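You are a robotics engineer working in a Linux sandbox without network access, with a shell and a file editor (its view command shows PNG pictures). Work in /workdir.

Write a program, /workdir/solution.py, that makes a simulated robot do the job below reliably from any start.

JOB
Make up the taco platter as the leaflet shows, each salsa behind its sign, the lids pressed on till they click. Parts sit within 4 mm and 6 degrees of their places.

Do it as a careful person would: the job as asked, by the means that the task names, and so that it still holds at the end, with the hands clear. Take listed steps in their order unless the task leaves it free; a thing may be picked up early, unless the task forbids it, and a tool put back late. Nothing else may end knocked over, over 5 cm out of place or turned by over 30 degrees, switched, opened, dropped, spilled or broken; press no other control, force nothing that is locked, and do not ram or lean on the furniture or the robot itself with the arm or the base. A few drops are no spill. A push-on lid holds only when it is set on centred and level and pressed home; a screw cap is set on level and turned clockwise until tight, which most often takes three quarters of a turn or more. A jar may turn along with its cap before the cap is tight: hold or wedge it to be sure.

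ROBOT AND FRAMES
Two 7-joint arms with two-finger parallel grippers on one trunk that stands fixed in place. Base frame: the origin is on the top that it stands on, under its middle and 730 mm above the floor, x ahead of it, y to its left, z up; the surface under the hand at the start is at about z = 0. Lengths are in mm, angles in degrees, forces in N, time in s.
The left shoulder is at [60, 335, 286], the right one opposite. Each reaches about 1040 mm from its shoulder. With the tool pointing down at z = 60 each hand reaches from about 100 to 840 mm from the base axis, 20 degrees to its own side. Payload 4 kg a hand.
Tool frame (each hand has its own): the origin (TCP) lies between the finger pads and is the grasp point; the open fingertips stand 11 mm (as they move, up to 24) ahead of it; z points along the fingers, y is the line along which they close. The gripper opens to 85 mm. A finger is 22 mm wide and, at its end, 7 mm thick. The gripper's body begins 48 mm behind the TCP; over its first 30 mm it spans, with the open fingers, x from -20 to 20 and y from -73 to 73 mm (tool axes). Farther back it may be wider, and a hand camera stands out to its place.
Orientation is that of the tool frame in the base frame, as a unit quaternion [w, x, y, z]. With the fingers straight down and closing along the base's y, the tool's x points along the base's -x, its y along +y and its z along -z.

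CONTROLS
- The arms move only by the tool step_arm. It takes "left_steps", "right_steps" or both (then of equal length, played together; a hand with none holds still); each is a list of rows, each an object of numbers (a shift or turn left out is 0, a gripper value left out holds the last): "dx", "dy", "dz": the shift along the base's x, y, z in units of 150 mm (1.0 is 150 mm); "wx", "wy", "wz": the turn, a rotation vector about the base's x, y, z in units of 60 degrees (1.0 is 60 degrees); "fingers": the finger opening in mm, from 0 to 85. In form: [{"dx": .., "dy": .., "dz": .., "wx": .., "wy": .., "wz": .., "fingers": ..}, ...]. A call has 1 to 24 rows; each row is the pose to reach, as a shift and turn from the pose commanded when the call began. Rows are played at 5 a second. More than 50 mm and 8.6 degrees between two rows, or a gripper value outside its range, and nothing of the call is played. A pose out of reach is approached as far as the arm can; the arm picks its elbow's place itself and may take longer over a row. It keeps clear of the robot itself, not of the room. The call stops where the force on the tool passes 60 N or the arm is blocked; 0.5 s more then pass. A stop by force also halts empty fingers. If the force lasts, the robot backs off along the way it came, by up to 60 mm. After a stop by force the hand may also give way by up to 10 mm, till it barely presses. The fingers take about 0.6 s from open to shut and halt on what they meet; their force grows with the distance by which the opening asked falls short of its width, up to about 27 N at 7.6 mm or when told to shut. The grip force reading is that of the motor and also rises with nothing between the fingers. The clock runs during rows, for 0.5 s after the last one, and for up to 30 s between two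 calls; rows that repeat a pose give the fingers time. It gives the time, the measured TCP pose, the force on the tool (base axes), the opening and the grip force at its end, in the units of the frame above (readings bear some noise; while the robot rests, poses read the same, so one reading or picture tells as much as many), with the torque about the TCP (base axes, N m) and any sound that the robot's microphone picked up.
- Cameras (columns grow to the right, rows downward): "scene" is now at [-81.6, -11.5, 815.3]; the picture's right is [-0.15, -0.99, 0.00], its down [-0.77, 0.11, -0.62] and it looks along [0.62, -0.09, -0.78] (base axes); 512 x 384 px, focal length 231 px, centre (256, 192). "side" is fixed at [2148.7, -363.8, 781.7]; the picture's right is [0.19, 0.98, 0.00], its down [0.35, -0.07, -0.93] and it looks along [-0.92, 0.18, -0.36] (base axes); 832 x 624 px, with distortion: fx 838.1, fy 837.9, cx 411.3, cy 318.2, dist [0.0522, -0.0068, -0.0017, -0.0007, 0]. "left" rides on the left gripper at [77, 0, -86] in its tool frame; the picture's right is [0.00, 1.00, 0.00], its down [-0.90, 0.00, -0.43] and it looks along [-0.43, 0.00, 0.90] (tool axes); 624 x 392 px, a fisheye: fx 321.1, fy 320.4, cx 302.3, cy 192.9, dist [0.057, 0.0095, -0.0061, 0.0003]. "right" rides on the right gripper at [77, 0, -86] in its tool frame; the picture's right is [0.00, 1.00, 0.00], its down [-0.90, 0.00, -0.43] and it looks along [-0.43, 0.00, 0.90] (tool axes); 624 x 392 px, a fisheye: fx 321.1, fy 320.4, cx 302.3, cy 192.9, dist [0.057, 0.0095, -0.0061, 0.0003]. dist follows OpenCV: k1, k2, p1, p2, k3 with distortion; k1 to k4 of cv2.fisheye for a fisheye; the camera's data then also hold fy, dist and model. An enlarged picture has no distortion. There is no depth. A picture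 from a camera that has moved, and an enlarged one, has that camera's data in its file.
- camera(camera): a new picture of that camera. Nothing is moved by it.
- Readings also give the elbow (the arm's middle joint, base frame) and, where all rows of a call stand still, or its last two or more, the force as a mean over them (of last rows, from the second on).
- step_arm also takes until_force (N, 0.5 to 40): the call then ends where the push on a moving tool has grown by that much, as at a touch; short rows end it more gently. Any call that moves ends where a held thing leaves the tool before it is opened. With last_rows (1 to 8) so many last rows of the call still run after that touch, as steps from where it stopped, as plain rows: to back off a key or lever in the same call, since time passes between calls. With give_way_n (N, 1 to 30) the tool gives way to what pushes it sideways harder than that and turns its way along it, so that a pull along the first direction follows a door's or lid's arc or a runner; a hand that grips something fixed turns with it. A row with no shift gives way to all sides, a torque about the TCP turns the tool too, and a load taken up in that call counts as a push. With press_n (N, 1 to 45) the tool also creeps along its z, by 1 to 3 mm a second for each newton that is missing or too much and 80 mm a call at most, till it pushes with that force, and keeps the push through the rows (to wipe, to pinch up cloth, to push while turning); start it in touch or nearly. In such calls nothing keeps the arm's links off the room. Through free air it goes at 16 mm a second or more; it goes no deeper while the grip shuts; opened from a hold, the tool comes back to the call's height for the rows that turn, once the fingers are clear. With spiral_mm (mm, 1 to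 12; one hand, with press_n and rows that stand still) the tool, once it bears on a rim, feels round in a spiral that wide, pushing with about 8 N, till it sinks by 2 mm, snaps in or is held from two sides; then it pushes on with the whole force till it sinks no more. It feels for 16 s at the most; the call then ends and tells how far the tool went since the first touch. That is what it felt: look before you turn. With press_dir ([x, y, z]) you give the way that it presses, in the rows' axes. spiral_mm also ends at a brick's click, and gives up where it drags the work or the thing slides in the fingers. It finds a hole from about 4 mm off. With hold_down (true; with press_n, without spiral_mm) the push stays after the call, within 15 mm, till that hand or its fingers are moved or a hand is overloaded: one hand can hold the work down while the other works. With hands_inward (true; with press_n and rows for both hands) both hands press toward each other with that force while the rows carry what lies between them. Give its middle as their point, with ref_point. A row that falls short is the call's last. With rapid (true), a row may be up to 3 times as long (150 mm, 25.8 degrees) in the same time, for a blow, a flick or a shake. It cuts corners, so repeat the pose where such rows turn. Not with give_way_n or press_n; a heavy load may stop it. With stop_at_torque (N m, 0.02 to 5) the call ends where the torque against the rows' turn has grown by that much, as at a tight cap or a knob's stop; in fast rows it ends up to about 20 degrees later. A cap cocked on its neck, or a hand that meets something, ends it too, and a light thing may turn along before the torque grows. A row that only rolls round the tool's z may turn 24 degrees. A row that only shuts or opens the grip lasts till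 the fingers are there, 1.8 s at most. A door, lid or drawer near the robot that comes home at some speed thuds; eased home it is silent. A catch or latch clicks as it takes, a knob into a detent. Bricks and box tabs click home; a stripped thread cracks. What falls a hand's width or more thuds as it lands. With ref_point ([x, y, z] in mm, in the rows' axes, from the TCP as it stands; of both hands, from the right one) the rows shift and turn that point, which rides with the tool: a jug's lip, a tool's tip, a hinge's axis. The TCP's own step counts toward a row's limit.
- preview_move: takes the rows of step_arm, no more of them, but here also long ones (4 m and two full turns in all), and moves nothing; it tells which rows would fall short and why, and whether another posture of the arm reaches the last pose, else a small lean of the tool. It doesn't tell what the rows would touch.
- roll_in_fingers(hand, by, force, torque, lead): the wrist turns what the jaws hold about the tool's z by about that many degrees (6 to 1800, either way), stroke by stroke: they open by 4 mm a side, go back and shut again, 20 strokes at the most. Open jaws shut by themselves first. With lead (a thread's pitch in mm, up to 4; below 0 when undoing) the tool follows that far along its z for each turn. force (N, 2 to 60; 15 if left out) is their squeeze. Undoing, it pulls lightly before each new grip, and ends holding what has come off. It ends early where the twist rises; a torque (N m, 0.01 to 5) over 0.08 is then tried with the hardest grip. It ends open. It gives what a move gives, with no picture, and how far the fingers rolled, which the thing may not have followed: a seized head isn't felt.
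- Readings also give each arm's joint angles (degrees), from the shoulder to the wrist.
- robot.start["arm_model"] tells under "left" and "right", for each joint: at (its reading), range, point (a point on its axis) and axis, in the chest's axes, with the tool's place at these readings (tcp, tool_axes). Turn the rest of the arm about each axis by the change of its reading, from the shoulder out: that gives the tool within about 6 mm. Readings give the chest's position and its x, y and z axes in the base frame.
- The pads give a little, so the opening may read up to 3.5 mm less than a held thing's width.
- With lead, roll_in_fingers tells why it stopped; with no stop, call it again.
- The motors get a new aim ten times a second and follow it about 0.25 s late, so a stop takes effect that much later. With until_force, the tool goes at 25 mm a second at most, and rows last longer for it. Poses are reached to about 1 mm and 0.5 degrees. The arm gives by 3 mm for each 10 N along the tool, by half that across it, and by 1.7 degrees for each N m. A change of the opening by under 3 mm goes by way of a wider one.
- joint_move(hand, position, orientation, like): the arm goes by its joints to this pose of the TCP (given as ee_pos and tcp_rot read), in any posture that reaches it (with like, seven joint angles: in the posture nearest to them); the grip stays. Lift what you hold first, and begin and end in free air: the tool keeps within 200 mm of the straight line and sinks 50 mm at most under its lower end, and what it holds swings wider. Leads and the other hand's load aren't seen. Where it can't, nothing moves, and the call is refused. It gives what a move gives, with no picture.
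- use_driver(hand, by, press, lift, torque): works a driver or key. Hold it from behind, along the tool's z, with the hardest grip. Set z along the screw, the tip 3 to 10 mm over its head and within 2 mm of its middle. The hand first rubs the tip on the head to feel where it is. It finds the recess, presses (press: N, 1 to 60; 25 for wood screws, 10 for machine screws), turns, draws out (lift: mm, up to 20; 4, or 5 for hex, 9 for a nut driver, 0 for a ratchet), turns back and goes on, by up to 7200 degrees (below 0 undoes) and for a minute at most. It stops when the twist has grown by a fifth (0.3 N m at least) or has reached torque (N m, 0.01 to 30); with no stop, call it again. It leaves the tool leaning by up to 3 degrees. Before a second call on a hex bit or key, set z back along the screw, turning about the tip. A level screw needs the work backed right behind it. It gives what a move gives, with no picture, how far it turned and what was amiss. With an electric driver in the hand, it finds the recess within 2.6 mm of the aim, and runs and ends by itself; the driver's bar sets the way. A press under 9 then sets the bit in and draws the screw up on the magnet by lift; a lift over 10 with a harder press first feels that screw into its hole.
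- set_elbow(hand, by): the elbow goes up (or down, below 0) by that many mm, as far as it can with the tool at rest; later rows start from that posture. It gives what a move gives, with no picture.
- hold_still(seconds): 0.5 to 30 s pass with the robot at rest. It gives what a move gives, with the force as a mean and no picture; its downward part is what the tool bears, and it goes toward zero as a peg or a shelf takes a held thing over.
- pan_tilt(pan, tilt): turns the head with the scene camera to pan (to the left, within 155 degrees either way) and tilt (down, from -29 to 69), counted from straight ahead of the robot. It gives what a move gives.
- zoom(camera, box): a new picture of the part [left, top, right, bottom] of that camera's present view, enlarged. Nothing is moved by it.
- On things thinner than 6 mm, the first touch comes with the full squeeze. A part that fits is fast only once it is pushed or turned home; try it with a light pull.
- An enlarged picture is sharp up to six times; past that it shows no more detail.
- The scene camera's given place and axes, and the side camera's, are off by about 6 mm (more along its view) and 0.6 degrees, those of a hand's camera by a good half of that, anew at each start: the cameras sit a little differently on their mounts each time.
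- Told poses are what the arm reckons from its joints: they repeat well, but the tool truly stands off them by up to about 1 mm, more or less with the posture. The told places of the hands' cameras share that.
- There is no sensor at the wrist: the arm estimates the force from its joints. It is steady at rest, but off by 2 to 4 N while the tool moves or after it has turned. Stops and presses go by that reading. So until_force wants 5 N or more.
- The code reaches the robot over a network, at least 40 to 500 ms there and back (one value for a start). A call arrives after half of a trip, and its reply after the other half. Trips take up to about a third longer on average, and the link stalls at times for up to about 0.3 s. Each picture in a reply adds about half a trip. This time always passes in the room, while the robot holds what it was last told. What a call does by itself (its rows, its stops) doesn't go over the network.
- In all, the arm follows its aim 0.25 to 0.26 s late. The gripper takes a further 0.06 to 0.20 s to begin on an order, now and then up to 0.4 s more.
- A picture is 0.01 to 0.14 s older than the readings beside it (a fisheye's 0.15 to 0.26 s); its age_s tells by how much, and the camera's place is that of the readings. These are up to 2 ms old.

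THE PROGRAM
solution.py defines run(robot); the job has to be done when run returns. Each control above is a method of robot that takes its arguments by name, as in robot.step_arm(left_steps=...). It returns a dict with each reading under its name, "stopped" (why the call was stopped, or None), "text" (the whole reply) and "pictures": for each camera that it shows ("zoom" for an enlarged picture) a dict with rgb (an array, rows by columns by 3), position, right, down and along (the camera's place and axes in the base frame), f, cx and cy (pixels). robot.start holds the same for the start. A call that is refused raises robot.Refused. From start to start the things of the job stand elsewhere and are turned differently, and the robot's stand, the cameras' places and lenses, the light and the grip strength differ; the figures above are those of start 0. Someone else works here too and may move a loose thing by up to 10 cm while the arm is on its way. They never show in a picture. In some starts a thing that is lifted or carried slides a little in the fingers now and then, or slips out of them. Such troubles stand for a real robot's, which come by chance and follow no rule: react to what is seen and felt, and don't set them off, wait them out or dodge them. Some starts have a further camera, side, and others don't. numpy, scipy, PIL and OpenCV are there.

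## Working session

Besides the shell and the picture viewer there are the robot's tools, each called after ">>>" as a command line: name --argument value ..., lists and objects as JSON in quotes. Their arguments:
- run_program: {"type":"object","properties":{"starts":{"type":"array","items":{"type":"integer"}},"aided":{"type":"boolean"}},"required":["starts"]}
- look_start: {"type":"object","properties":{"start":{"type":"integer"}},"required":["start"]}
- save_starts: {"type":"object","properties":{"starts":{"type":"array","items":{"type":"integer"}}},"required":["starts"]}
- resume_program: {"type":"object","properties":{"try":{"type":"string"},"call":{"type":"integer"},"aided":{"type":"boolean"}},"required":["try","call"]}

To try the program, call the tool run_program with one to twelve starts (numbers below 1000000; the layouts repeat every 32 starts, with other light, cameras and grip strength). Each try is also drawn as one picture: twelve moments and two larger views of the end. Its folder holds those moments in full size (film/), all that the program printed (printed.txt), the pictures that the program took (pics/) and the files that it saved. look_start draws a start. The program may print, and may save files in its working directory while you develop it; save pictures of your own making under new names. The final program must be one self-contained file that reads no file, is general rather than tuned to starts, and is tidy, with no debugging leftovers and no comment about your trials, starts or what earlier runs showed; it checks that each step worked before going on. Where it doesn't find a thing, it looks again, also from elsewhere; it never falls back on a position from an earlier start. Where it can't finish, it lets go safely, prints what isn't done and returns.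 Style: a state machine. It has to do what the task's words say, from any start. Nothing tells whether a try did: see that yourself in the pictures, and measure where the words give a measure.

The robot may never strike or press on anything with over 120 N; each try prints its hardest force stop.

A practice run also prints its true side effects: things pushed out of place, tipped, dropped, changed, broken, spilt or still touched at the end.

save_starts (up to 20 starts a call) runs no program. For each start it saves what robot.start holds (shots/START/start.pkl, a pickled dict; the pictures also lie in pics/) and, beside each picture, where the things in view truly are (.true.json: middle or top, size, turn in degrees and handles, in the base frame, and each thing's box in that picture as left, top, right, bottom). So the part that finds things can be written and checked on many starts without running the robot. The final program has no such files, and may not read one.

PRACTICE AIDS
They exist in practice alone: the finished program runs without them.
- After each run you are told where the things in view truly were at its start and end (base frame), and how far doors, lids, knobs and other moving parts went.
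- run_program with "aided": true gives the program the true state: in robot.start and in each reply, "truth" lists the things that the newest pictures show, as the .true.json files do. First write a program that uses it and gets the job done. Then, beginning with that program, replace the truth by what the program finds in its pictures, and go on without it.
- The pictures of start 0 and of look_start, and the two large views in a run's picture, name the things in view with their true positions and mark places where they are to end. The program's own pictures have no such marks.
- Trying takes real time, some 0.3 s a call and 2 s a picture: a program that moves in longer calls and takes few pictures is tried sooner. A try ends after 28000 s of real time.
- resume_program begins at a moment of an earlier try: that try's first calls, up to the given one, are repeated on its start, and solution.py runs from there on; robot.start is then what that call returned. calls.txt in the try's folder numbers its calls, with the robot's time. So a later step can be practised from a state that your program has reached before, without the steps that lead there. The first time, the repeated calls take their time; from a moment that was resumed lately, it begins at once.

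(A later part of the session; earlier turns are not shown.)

View /workdir/view/a.png

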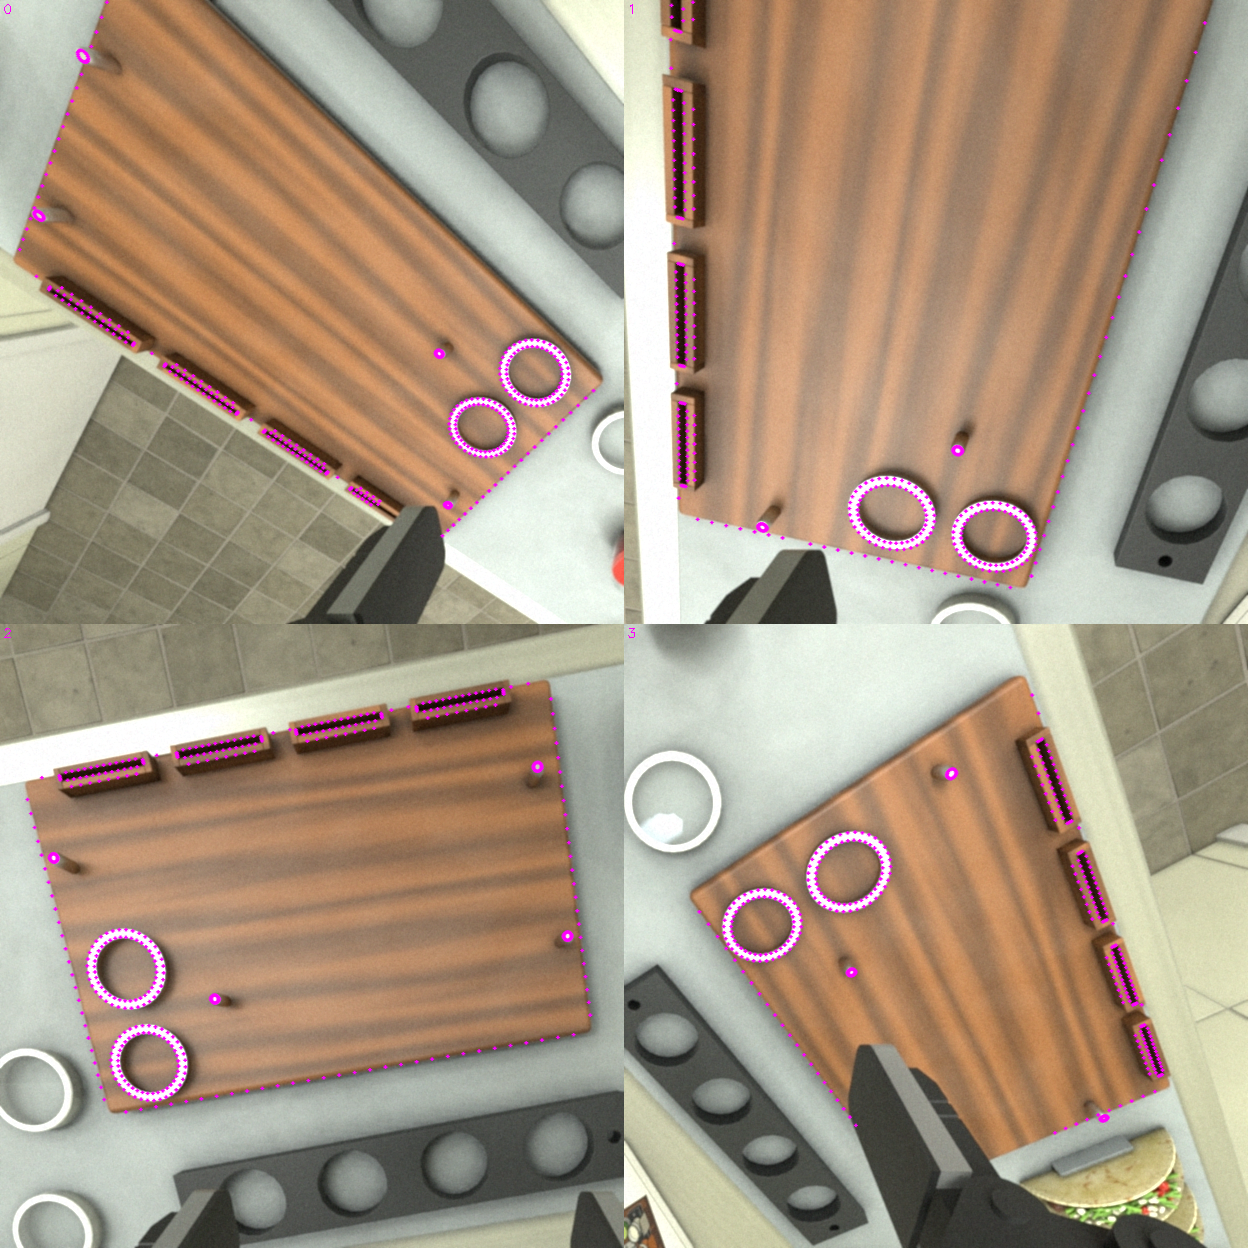

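```bash
cd /workdir; wc -l src/*.py; cat src/a_geom.py src/b_vision.py
```

```text
    93 src/a_geom.py
   395 src/b_vision.py
   310 src/c_parts.py
   265 src/d_arm.py
   313 src/e_world.py
   144 src/f_survey.py
   135 src/g_grips.py
   202 src/h_porter.py
   254 src/i_job.py
  2111 total
import collections
import contextlib
import copy
import enum
import heapq
import itertools

import cv2
import numpy as np
from scipy.optimize import linear_sum_assignment
from scipy.spatial import ConvexHull
from scipy.spatial.transform import Rotation

X, Y, Z = np.eye(3)


# ---------------------------------------------------------------- rigid frames

def frame(position=(0, 0, 0), rotation=None):
    matrix = np.eye(4)
    matrix[:3, 3] = position
    if rotation is not None:
        matrix[:3, :3] = rotation
    return matrix


def turn(axis, degrees):
    return Rotation.from_rotvec(np.asarray(axis, float) * degrees, degrees=True).as_matrix()


def turn_between(a, b):
    """The smallest rotation that takes direction a to direction b."""
    return turn(unit(np.cross(unit(a), unit(b))), angle_between(a, b))


def nudge(six):
    """A frame from a shift in mm and a rotation vector in degrees."""
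    return frame(six[:3], turn(six[3:6], 1.0))


def rotation_vector(rotation):
    return Rotation.from_matrix(rotation).as_rotvec(degrees=True)


def step_between(a, b):
    """The shift and the turn, along the base's axes, that take one frame to another."""
    return np.r_[b[:3, 3] - a[:3, 3], rotation_vector(b[:3, :3] @ a[:3, :3].T)]


def stepped(matrix, step):
    return frame(matrix[:3, 3] + step[:3], turn(step[3:], 1.0) @ matrix[:3, :3])


def inverse(matrix):
    rotation = matrix[:3, :3].T
    return frame(-rotation @ matrix[:3, 3], rotation)


def carry(matrix, points):
    return np.asarray(points, float) @ matrix[:3, :3].T + matrix[:3, 3]


def shifted(matrix, shift):
    return frame(matrix[:3, 3] + shift, matrix[:3, :3])


def unit(vector):
    vector = np.asarray(vector, float)
    return vector / (np.linalg.norm(vector, axis=-1, keepdims=True) + 1e-12)


def azimuth(vector):
    return float(np.degrees(np.arctan2(vector[1], vector[0])))


def angle_between(a, b):
    return float(np.degrees(np.arccos(np.clip(unit(a) @ unit(b), -1, 1))))


def angle_apart(a, b):
    return float(np.linalg.norm(rotation_vector(a[:3, :3] @ b[:3, :3].T)))


def wrapped(degrees, period=360.0):
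    return (degrees + period / 2) % period - period / 2


def spin(degrees):
    return frame(rotation=turn(Z, degrees))


def heading(degrees):
    return turn(Z, degrees) @ X


# ---------------------------------------------------------------- pictures and edge models

class Shot:
    """One picture with its camera. `mount` corrects the camera's told place."""

    def __init__(self, picture, mount=None, gains=1.0):
        self.rgb = np.asarray(picture["rgb"], np.float32) * np.float32(gains)
        axes = np.column_stack([picture["right"], picture["down"], picture["along"]])
        self.told = frame(picture["position"], Rotation.from_matrix(axes).as_matrix())
        self.mount = np.eye(4) if mount is None else mount
        self.focal = np.array([picture["f"], picture.get("fy", picture["f"])], float)
        self.centre = np.array([picture["cx"], picture["cy"]], float) - 0.5
        self.fisheye = np.array(picture["dist"], float) if picture.get("model") == "fisheye" else None
        self.size = np.array(self.rgb.shape[1::-1])
        self.blinds = []
        self._blurred = {}

    @property
    def camera(self):
        return self.told @ self.mount

    def pixels(self, local):
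        """Pixels of points given in the camera's own frame."""
        if self.fisheye is None:
            flat = local[..., :2] / np.maximum(local[..., 2:], 1.0)
        else:
            radius = np.hypot(local[..., 0], local[..., 1]) + 1e-9
            theta = np.arctan2(radius, local[..., 2])
            theta = theta * np.polyval(np.r_[self.fisheye[::-1], 1.0], np.minimum(theta, 1.3) ** 2)
            flat = local[..., :2] * (theta / radius)[..., None]
        return flat * self.focal + self.centre

    def project(self, points):
        return self.pixels(carry(inverse(self.camera), points))

    def rays(self, pixels):
        flat = (np.asarray(pixels, float) - self.centre) / self.focal
        if self.fisheye is not None:
            bent = np.linalg.norm(flat, axis=-1, keepdims=True) + 1e-9
            theta = bent
            for _ in range(6):
                theta = bent / np.polyval(np.r_[self.fisheye[::-1], 1.0], theta ** 2)
            flat = flat * np.tan(theta) / bent
        local = np.concatenate([flat, np.ones_like(flat[..., :1])], -1)
        return unit(local) @ self.camera[:3, :3].T

    def on_level(self, pixels, height):
        rays, eye = self.rays(pixels), self.camera[:3, 3]
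        return eye + rays * ((height - eye[2]) / np.minimum(rays[..., 2:], -1e-3))

    def holds(self, pixels, margin=3):
        return np.all((pixels >= margin) & (pixels <= self.size - 1 - margin), axis=-1)

    def sample(self, pixels, blur=0.0):
        blur = 0.0 if blur < 0.5 else 2.0 ** (round(2 * np.log2(blur)) / 2)
        if blur not in self._blurred:
            self._blurred[blur] = cv2.GaussianBlur(self.rgb, (0, 0), blur) if blur else self.rgb
        grid = np.asarray(pixels, np.float32).reshape(len(pixels), -1, 2)
        colours = cv2.remap(self._blurred[blur], grid, None, cv2.INTER_LINEAR, borderMode=cv2.BORDER_REPLICATE)
        return colours.reshape(pixels.shape[:-1] + (3,))


def hidden_by(planes, eye, points, slack=0.3):
    """Which points lie behind a convex solid, given as outward planes, as seen from the eye."""
    at_eye = planes[:, :3] @ eye + planes[:, 3] + slack
    slope = (points - eye) @ planes[:, :3].T
    crossing = -at_eye / np.where(np.abs(slope) < 1e-9, 1e-9, slope)
    enter = np.where(slope < 0, crossing, 0.0).max(axis=1)
    leave = np.where(slope >= 0, crossing, 1.0).min(axis=1)
    return enter < leave


def hull_planes(points):
    return np.unique(ConvexHull(points).equations.round(5), axis=0)


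EITHER, BOTH, ONE = range(3)


class Outline:
    """Points on the edges of a rigid thing, each with the two faces that meet there.

    A `tint` is a colour weighting that is greater on the `inward` side of the edge; without one any
    contrast counts. An edge shows while EITHER face is toward the eye, or as its `rule` says: while
    BOTH are, or just ONE as on a silhouette. It can be counted on only while the line of sight is at
    least `faint` degrees off the thing's z.
    """
    FIELDS = ("point", "along", "face_a", "face_b", "inward", "tint", "rule", "faint")

    def __init__(self):
        for name in self.FIELDS:
            setattr(self, name, np.zeros((0, 3)))
        self.solids, self.patches, self.origin = [], [], np.eye(4)

    def add(self, point, along, face_a=Z, face_b=None, inward=0.0, tint=0.0, rule=EITHER, faint=0.0):
        face_b = face_a if face_b is None else face_b
        for name, value in zip(self.FIELDS, (point, unit(along), face_a, face_b, inward, tint, rule, faint)):
            setattr(self, name, np.vstack([getattr(self, name), np.broadcast_to(value, np.shape(point))]))

    def line(self, start, end, count, *faces, **looks):
        start, end = np.array(start, float), np.array(end, float)
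        steps = (np.arange(count)[:, None] + 0.75) / (count + 0.5)
        self.add(start + steps * (end - start), end - start, *faces, **looks)

    def circle(self, centre, radius, count, face=Z, wall=None, inward=(-1, 0), **looks):
        """A level circle; `wall`, the normal of the second face at it, and `inward` are (radial, upward)."""
        out = spokes(count)
        wall = None if wall is None else wall[0] * out + wall[1] * Z
        self.add(centre + radius * out, np.cross(Z, out), face, wall, inward[0] * out + inward[1] * Z, **looks)

    def lathe(self, profile, centre=(0, 0, 0), sides=48, **looks):
        """The silhouette of a body of revolution; the profile runs upward as (radius, height)."""
        out, half = spokes(sides), 180.0 / sides
        for (r0, z0), (r1, z1) in zip(profile, profile[1:]):
            normal = unit((z1 - z0) * out - (r1 - r0) * Z)
            self.add(centre + (r0 + r1) / 2 * out + (z0 + z1) / 2 * Z, (r1 - r0) * out + (z1 - z0) * Z,
                     normal @ turn(Z, half), normal @ turn(Z, -half), inward=-normal, rule=ONE, **looks)

    def solid(self, corners):
        self.solids.append(hull_planes(np.array(corners, float)))

    def patch(self, points, face, colour):
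        """Points of a face that should show in the named colour; a face of zero shows from all sides."""
        self.patches.append((np.array(points, float), np.array(face, float), colour))

    def coloured(self, eye):
        """The points of each patch that face an eye given in the thing's own frame, with their colour."""
        return [(points[unit(eye - points) @ face >= 0.15 * face.any()], colour) for points, face, colour in self.patches]

    def move(self, matrix):
        self.point, self.origin = carry(matrix, self.point), matrix
        for name in ("along", "face_a", "face_b", "inward"):
            setattr(self, name, getattr(self, name) @ matrix[:3, :3].T)
        self.solids = [planes @ inverse(matrix) for planes in self.solids]
        self.patches = [(carry(matrix, points), matrix[:3, :3] @ face, colour) for points, face, colour in self.patches]

    def squashed(self, factor):
        """The same outline, narrower along y."""
        shape = copy.copy(self)
        shape.point = self.point * (1, factor, 1)
        return shape

    def distinct(self, eye, index):
        return abs(unit(eye - self.origin[:3, 3]) @ self.origin[:3, 2]) <= np.cos(np.radians(self.faint[index, 0]))

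    def showing(self, eye):
        """Indices of the edge points that face an eye given in the thing's own frame."""
        sight = unit(eye - self.point)
        a, b = np.sum(sight * self.face_a, 1), np.sum(sight * self.face_b, 1)
        shown = np.choose(self.rule[:, 0].astype(int), (np.maximum(a, b) > 0.08, np.minimum(a, b) > 0, a * b < 0))
        shown &= np.abs(np.sum(sight * self.along, 1)) < 0.96
        index = np.flatnonzero(shown)
        for planes in self.solids:
            index = index[~hidden_by(planes, eye, self.point[index])]
        return index


def spokes(count):
    angles = (np.arange(count) + 0.5) * 2 * np.pi / count
    return np.column_stack([np.cos(angles), np.sin(angles), np.zeros(count)])


def find_edges(shot, outline, pose, reach):
    """Looks across each visible edge point, `reach` mm either way, for the edge in the picture.

    Returns the points' indices, the pixels found, the normals scaled from pixels to mm, and the
    contrast at each.
    """
    camera = shot.camera
    index = outline.showing(carry(inverse(pose), camera[:3, 3]))
    world = carry(pose, outline.point[index])
    keep = unblocked(shot, world)
    index, world = index[keep], world[keep]
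    if len(index) == 0:
        return index, np.zeros((0, 2)), np.zeros((0, 2)), np.zeros(0)
    rotation = pose[:3, :3].T
    pixels = shot.project(world)
    tangent = unit(shot.project(world + 0.1 * outline.along[index] @ rotation) - pixels)
    normal = tangent @ np.array([[0, 1.0], [-1.0, 0]])
    inward = shot.project(world + 0.1 * outline.inward[index] @ rotation) - pixels
    normal *= np.where(np.sum(inward * normal, 1) < 0, -1.0, 1.0)[:, None]
    across = unit(np.cross(world - camera[:3, 3], outline.along[index] @ rotation))
    scale = np.abs(np.sum((shot.project(world + 0.1 * across) - pixels) * normal, 1)) * 10 + 1e-3
    step = max(0.7, reach * np.median(scale) / 12)
    offsets = np.arange(-15, 16) * step
    grid = (pixels[:, None, None] + offsets[:, None, None] * normal[:, None, None]
            + np.arange(-2, 3)[:, None] * max(step, 1.3) * tangent[:, None, None])
    profile = shot.sample(grid, max(0.6 * step, 0.7)).mean(axis=2)
    lag = 2 if step < 1.0 else 1
    slope = (profile[:, 2 + lag:29 + lag] - profile[:, 2 - lag:29 - lag]) * (3.0 / (2 * lag * min(step, 1.5)))
    tint = outline.tint[index]
    contrast = np.where(np.any(tint != 0, axis=1)[:, None], np.einsum("nlc,nc->nl", slope, tint),
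                        np.linalg.norm(slope, axis=2) / np.sqrt(3))
    middle = contrast[:, 1:-1]
    peak = (middle >= contrast[:, :-2]) & (middle > contrast[:, 2:]) & (middle > 0)
    distance = offsets[3:-3] / np.maximum(reach * scale, 2.5)[:, None]
    merit = np.sqrt(np.maximum(middle, 0)) * peak * np.exp(-distance ** 2)
    best = np.argmax(merit, axis=1) + 1
    rows = np.arange(len(index))
    before, at, after = (contrast[rows, best + k] for k in (-1, 0, 1))
    fraction = np.clip(0.5 * (after - before) / np.maximum(2 * at - before - after, 1e-6), -0.5, 0.5)
    found = pixels + normal * (offsets[best + 2] + fraction * step)[:, None]
    return index, found, normal / scale[:, None], np.where(merit.max(axis=1) > 0, at, 0.0)


def unblocked(shot, points):
    """Which points of the room are inside the picture and not behind anything known."""
    free = shot.holds(shot.project(points), 5)
    for planes in shot.blinds:
        free &= ~hidden_by(planes, shot.camera[:3, 3], points)
    return free


def fit(outline, shots, start, spread, reaches, axes=np.eye(3), mount_spread=None):
    """Refines a pose until the outline lies on the pictures' edges.

    `spread` is how far it may stray from `start`: three shifts and three turns along `axes`. With a
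    `mount_spread` the camera mount that the shots share is refined as well.
    """
    sigma = np.array(list(spread) + list(mount_spread or ()), float)
    first_mount = shots[0].mount.copy()

    def pose_of(values):
        return frame(start[:3, 3] + axes @ values[:3], turn(axes @ values[3:6], 1.0) @ start[:3, :3])

    def mount_of(values):
        return first_mount @ nudge(values[6:])

    def gaps(values, matches):
        pose, mount = pose_of(values), mount_of(values) if mount_spread else None
        parts = []
        for shot, (index, found, normal, _) in zip(shots, matches):
            camera = shot.camera if mount is None else shot.told @ mount
            parts.append(np.sum((shot.pixels(carry(inverse(camera) @ pose, outline.point[index])) - found) * normal, 1))
        return np.concatenate(parts)

    values = np.zeros(len(sigma))
    for reach in reaches:
        matches = [find_edges(shot, outline, pose_of(values), reach) for shot in shots]
        contrast = np.concatenate([match[3] for match in matches])
        if len(contrast) < 8:
            break
        gap = gaps(values, matches)
        slopes = np.column_stack([(gaps(values + 0.02 * unit_step, matches) - gap) / 0.02
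                                  for unit_step in np.eye(len(sigma))])
        cut = max(0.3, 0.4 * reach)
        change = np.zeros(len(sigma))
        for round_ in range(7):
            wide = cut * (2.0 if round_ < 2 else 1.0)
            weight = contrast ** 2 / (contrast ** 2 + 64) / (1 + ((gap + slopes @ change) / wide) ** 2) ** 2
            weight /= (2 * cut) ** 2
            change = -np.linalg.solve(slopes.T @ (slopes * weight[:, None]) + np.diag(sigma ** -2),
                                      slopes.T @ (weight * gap) + values / sigma ** 2)
        values = values + change
        if mount_spread:
            shots[0].mount[:] = mount_of(values)
    return pose_of(values)


def edge_support(outline, shots, pose):
    """The share of the visible edge points that lie on an edge in the pictures, and their number.

    Edges of each direction weigh about the same, so that one long line does not make a match.
    """
    hits, weights = [], []
    for shot in shots:
        matches = find_edges(shot, outline, pose, 1.5)
        sure = outline.distinct(carry(inverse(pose), shot.camera[:3, 3]), matches[0])
        index, found, normal, contrast = (part[sure] for part in matches)
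        gap = np.abs(np.sum((shot.project(carry(pose, outline.point[index])) - found) * normal, 1))
        tolerance = np.maximum(0.6, 1.1 * np.linalg.norm(normal, axis=1))
        hits.extend(np.exp(-(gap / tolerance) ** 4) * contrast ** 2 / (contrast ** 2 + 36))
        weights.extend(1 / (8 + ((unit(normal) @ unit(normal).T) ** 8).sum(1)))
    return (float(np.average(hits, weights=weights)) if hits else 0.0), len(hits)


# Each colour as boxes of hue (degrees), saturation and value, with the mat's grey at 0.5.
COLOURS = {
    "red": [((-25, 13), (0.25, 1), (0.1, 3)), ((-25, 10), (0.14, 1), (0.7, 3))],
    "orange": [((17, 42), (0.6, 1), (0.3, 3)), ((15, 34), (0.2, 1), (0.8, 3))],
    "green": [((77, 130), (0.25, 1), (0.1, 3)), ((77, 130), (0.15, 1), (0.65, 3))],
    "white": [((-180, 180), (0, 0.22), (0.58, 3))],
    "glare": [((-180, 180), (0, 0.2), (0.8, 3))],
    "pale": [((-180, 180), (0, 0.3), (0.25, 3))],
    "black": [((-180, 180), (0, 0.3), (0, 0.42))],
    "wood": [((10, 32), (0.2, 0.8), (0.2, 0.85))],
    "lime": [((56, 77), (0.25, 0.75), (0.35, 3))],
    "shell": [((28, 60), (0.14, 0.6), (0.25, 3))],
    "filling": [((-20, 125), (0.25, 1), (0, 3))],
}


def has_colour(rgb, name):
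    hsv = cv2.cvtColor(np.float32(rgb).reshape(1, -1, 3) / 255, cv2.COLOR_RGB2HSV)[0]
    hsv[:, 0] = wrapped(hsv[:, 0])
    inside = [np.all((hsv >= low) & (hsv <= high), axis=1) for low, high in np.array(COLOURS[name]).transpose(0, 2, 1)]
    return np.any(inside, axis=0).reshape(np.shape(rgb)[:-1])


def colour_support(outline, shots, pose):
    """The share of the visible patch points that have their colour, glare counting little; 1 where none shows."""
    hits, weights = [], []
    for shot in shots:
        for points, colour in outline.coloured(carry(inverse(pose), shot.camera[:3, 3])):
            world = carry(pose, points)
            world = world[unblocked(shot, world)] if len(world) else world
            if len(world):
                rgb = shot.sample(shot.project(world), 1.0)
                hit = has_colour(rgb, colour)
                hits.extend(hit)
                weights.extend(np.where(~hit & has_colour(rgb, "glare"), 0.15, 1.0))
    return float(np.average(hits, weights=weights)) if hits else 1.0


class Plan:
    """A picture redrawn from straight above on a level, for searching it with an outline."""
    CELL = 3
    BINS = 16

    def __init__(self, shot, centre, half, level):
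        self.shot, self.low, self.level, self.eye = shot, centre[:2] - half, level, shot.camera[:3, 3]
        self.cells = np.ceil(np.full(2, 2.0) * half / self.CELL).astype(int)
        x, y = np.meshgrid(*(self.low[k] + np.arange(self.cells[k] * self.CELL) - 1 for k in (0, 1)), indexing="ij")
        pixels = shot.project(np.stack([x, y, np.full_like(x, level)], -1))
        fineness = shot.focal[0] / (self.eye[2] - level)
        self.rgb = cv2.GaussianBlur(shot.sample(pixels, 0.4 * fineness), (0, 0), 0.8)
        self.seen = shot.holds(pixels)
        self._strength = {}

    def strength(self, tint):
        """For each direction of an edge's normal, how clearly each cell holds such an edge."""
        if tint not in self._strength:
            grey = self.rgb @ np.float32(tint if any(tint) else (1 / 3, 1 / 3, 1 / 3))
            gx, gy = (cv2.Sobel(grey, cv2.CV_32F, k, 1 - k) / 8 for k in (0, 1))
            size = np.hypot(gx, gy) + 1e-6
            weight = self.seen * size / (size + 3.0)
            maps = []
            for direction in spokes(self.BINS) @ turn(Z, 180 / self.BINS):
                match = (gx * np.float32(direction[0]) + gy * np.float32(direction[1])) / size
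                maps.append(self.pooled(cv2.pow(np.maximum(match, 0) if any(tint) else np.abs(match), 8) * weight))
            maps = np.array(maps)
            self._strength[tint] = maps - 0.6 * np.roll(maps, self.BINS // 4, axis=0)
        return self._strength[tint]

    def pooled(self, fine):
        return cv2.resize(cv2.dilate(np.float32(fine), np.ones((4, 4), np.uint8)), tuple(self.cells[::-1]),
                          interpolation=cv2.INTER_AREA)

    def evidence(self, cue, point, pad, maps):
        """For each cell, how well a cue shows at a point offset from it: a colour's name, or (tint, direction)."""
        rise = 8 * round(point[2] / 8)
        if cue in COLOURS and cue not in maps:
            maps[cue] = self.pooled(has_colour(self.rgb, cue) & self.seen)
        if (cue, rise) not in maps:
            flat = maps[cue] if cue in COLOURS else self.strength(cue[0])[cue[1]]
            scale = (self.eye[2] - self.level) / (self.eye[2] - self.level - rise)
            nadir = ((self.eye[:2] - self.low) / self.CELL)[::-1]
            warp = np.column_stack([scale * np.eye(2), nadir * (1 - scale) - pad * scale])
            maps[cue, rise] = cv2.warpAffine(flat, warp, tuple(self.cells[::-1] + 2 * pad),
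                                             flags=cv2.INTER_LINEAR | cv2.WARP_INVERSE_MAP)
        i, j = np.round(point[:2] / self.CELL).astype(int) + pad
        return maps[cue, rise][i:i + self.cells[0], j:j + self.cells[1]]

    def scores(self, outline, attitudes):
        """For each cell, the best score of an outline there and the attitude that has it."""
        pad = int(np.linalg.norm(outline.point, axis=1).max() / self.CELL) + 12
        best, choice, maps = np.full(self.cells, -1.0, np.float32), np.zeros(self.cells, int), {}
        for number, attitude in enumerate(attitudes):
            eye = carry(inverse(attitude), 2000 * Z)
            index = outline.showing(eye)
            index = index[outline.distinct(eye, index)]
            index = index[np.linspace(0, len(index) - 1, min(len(index), 110)).astype(int)]
            normals = np.cross(Z, outline.along[index] @ attitude[:3, :3].T)
            normals[np.sum(normals * (outline.inward[index] @ attitude[:3, :3].T), 1) < 0] *= -1
            bins = np.round(np.arctan2(normals[:, 1], normals[:, 0]) * self.BINS / (2 * np.pi)).astype(int) % self.BINS
            edges = list(zip(zip(map(tuple, outline.tint[index]), bins), carry(attitude, outline.point[index])))
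            colours = [(colour, point) for points, colour in outline.coloured(eye) for point in carry(attitude, points)]
            total = sum(self.evidence(cue, point, pad, maps) for cue, point in edges) / len(edges)
            if colours:
                total *= 0.2 + 0.8 * sum(self.evidence(cue, point, pad, maps) for cue, point in colours) / len(colours)
            choice[total > best] = number
            best = np.maximum(best, total)
        return best, choice

    def search(self, outline, attitudes, apart):
        """Yields (score, shot, pose) for the likeliest places of an outline in attitudes that rest on z = 0."""
        best, choice = self.scores(outline, attitudes)
        least = max(0.06, 0.3 * best.max())
        while best.max() > least:
            cell = np.array(np.unravel_index(np.argmax(best), best.shape))
            place = np.r_[self.low + cell * self.CELL, self.level]
            yield best.max(), self.shot, shifted(attitudes[choice[tuple(cell)]], place)
            cv2.circle(best, (int(cell[1]), int(cell[0])), int(apart / self.CELL), -1.0, -1)
```

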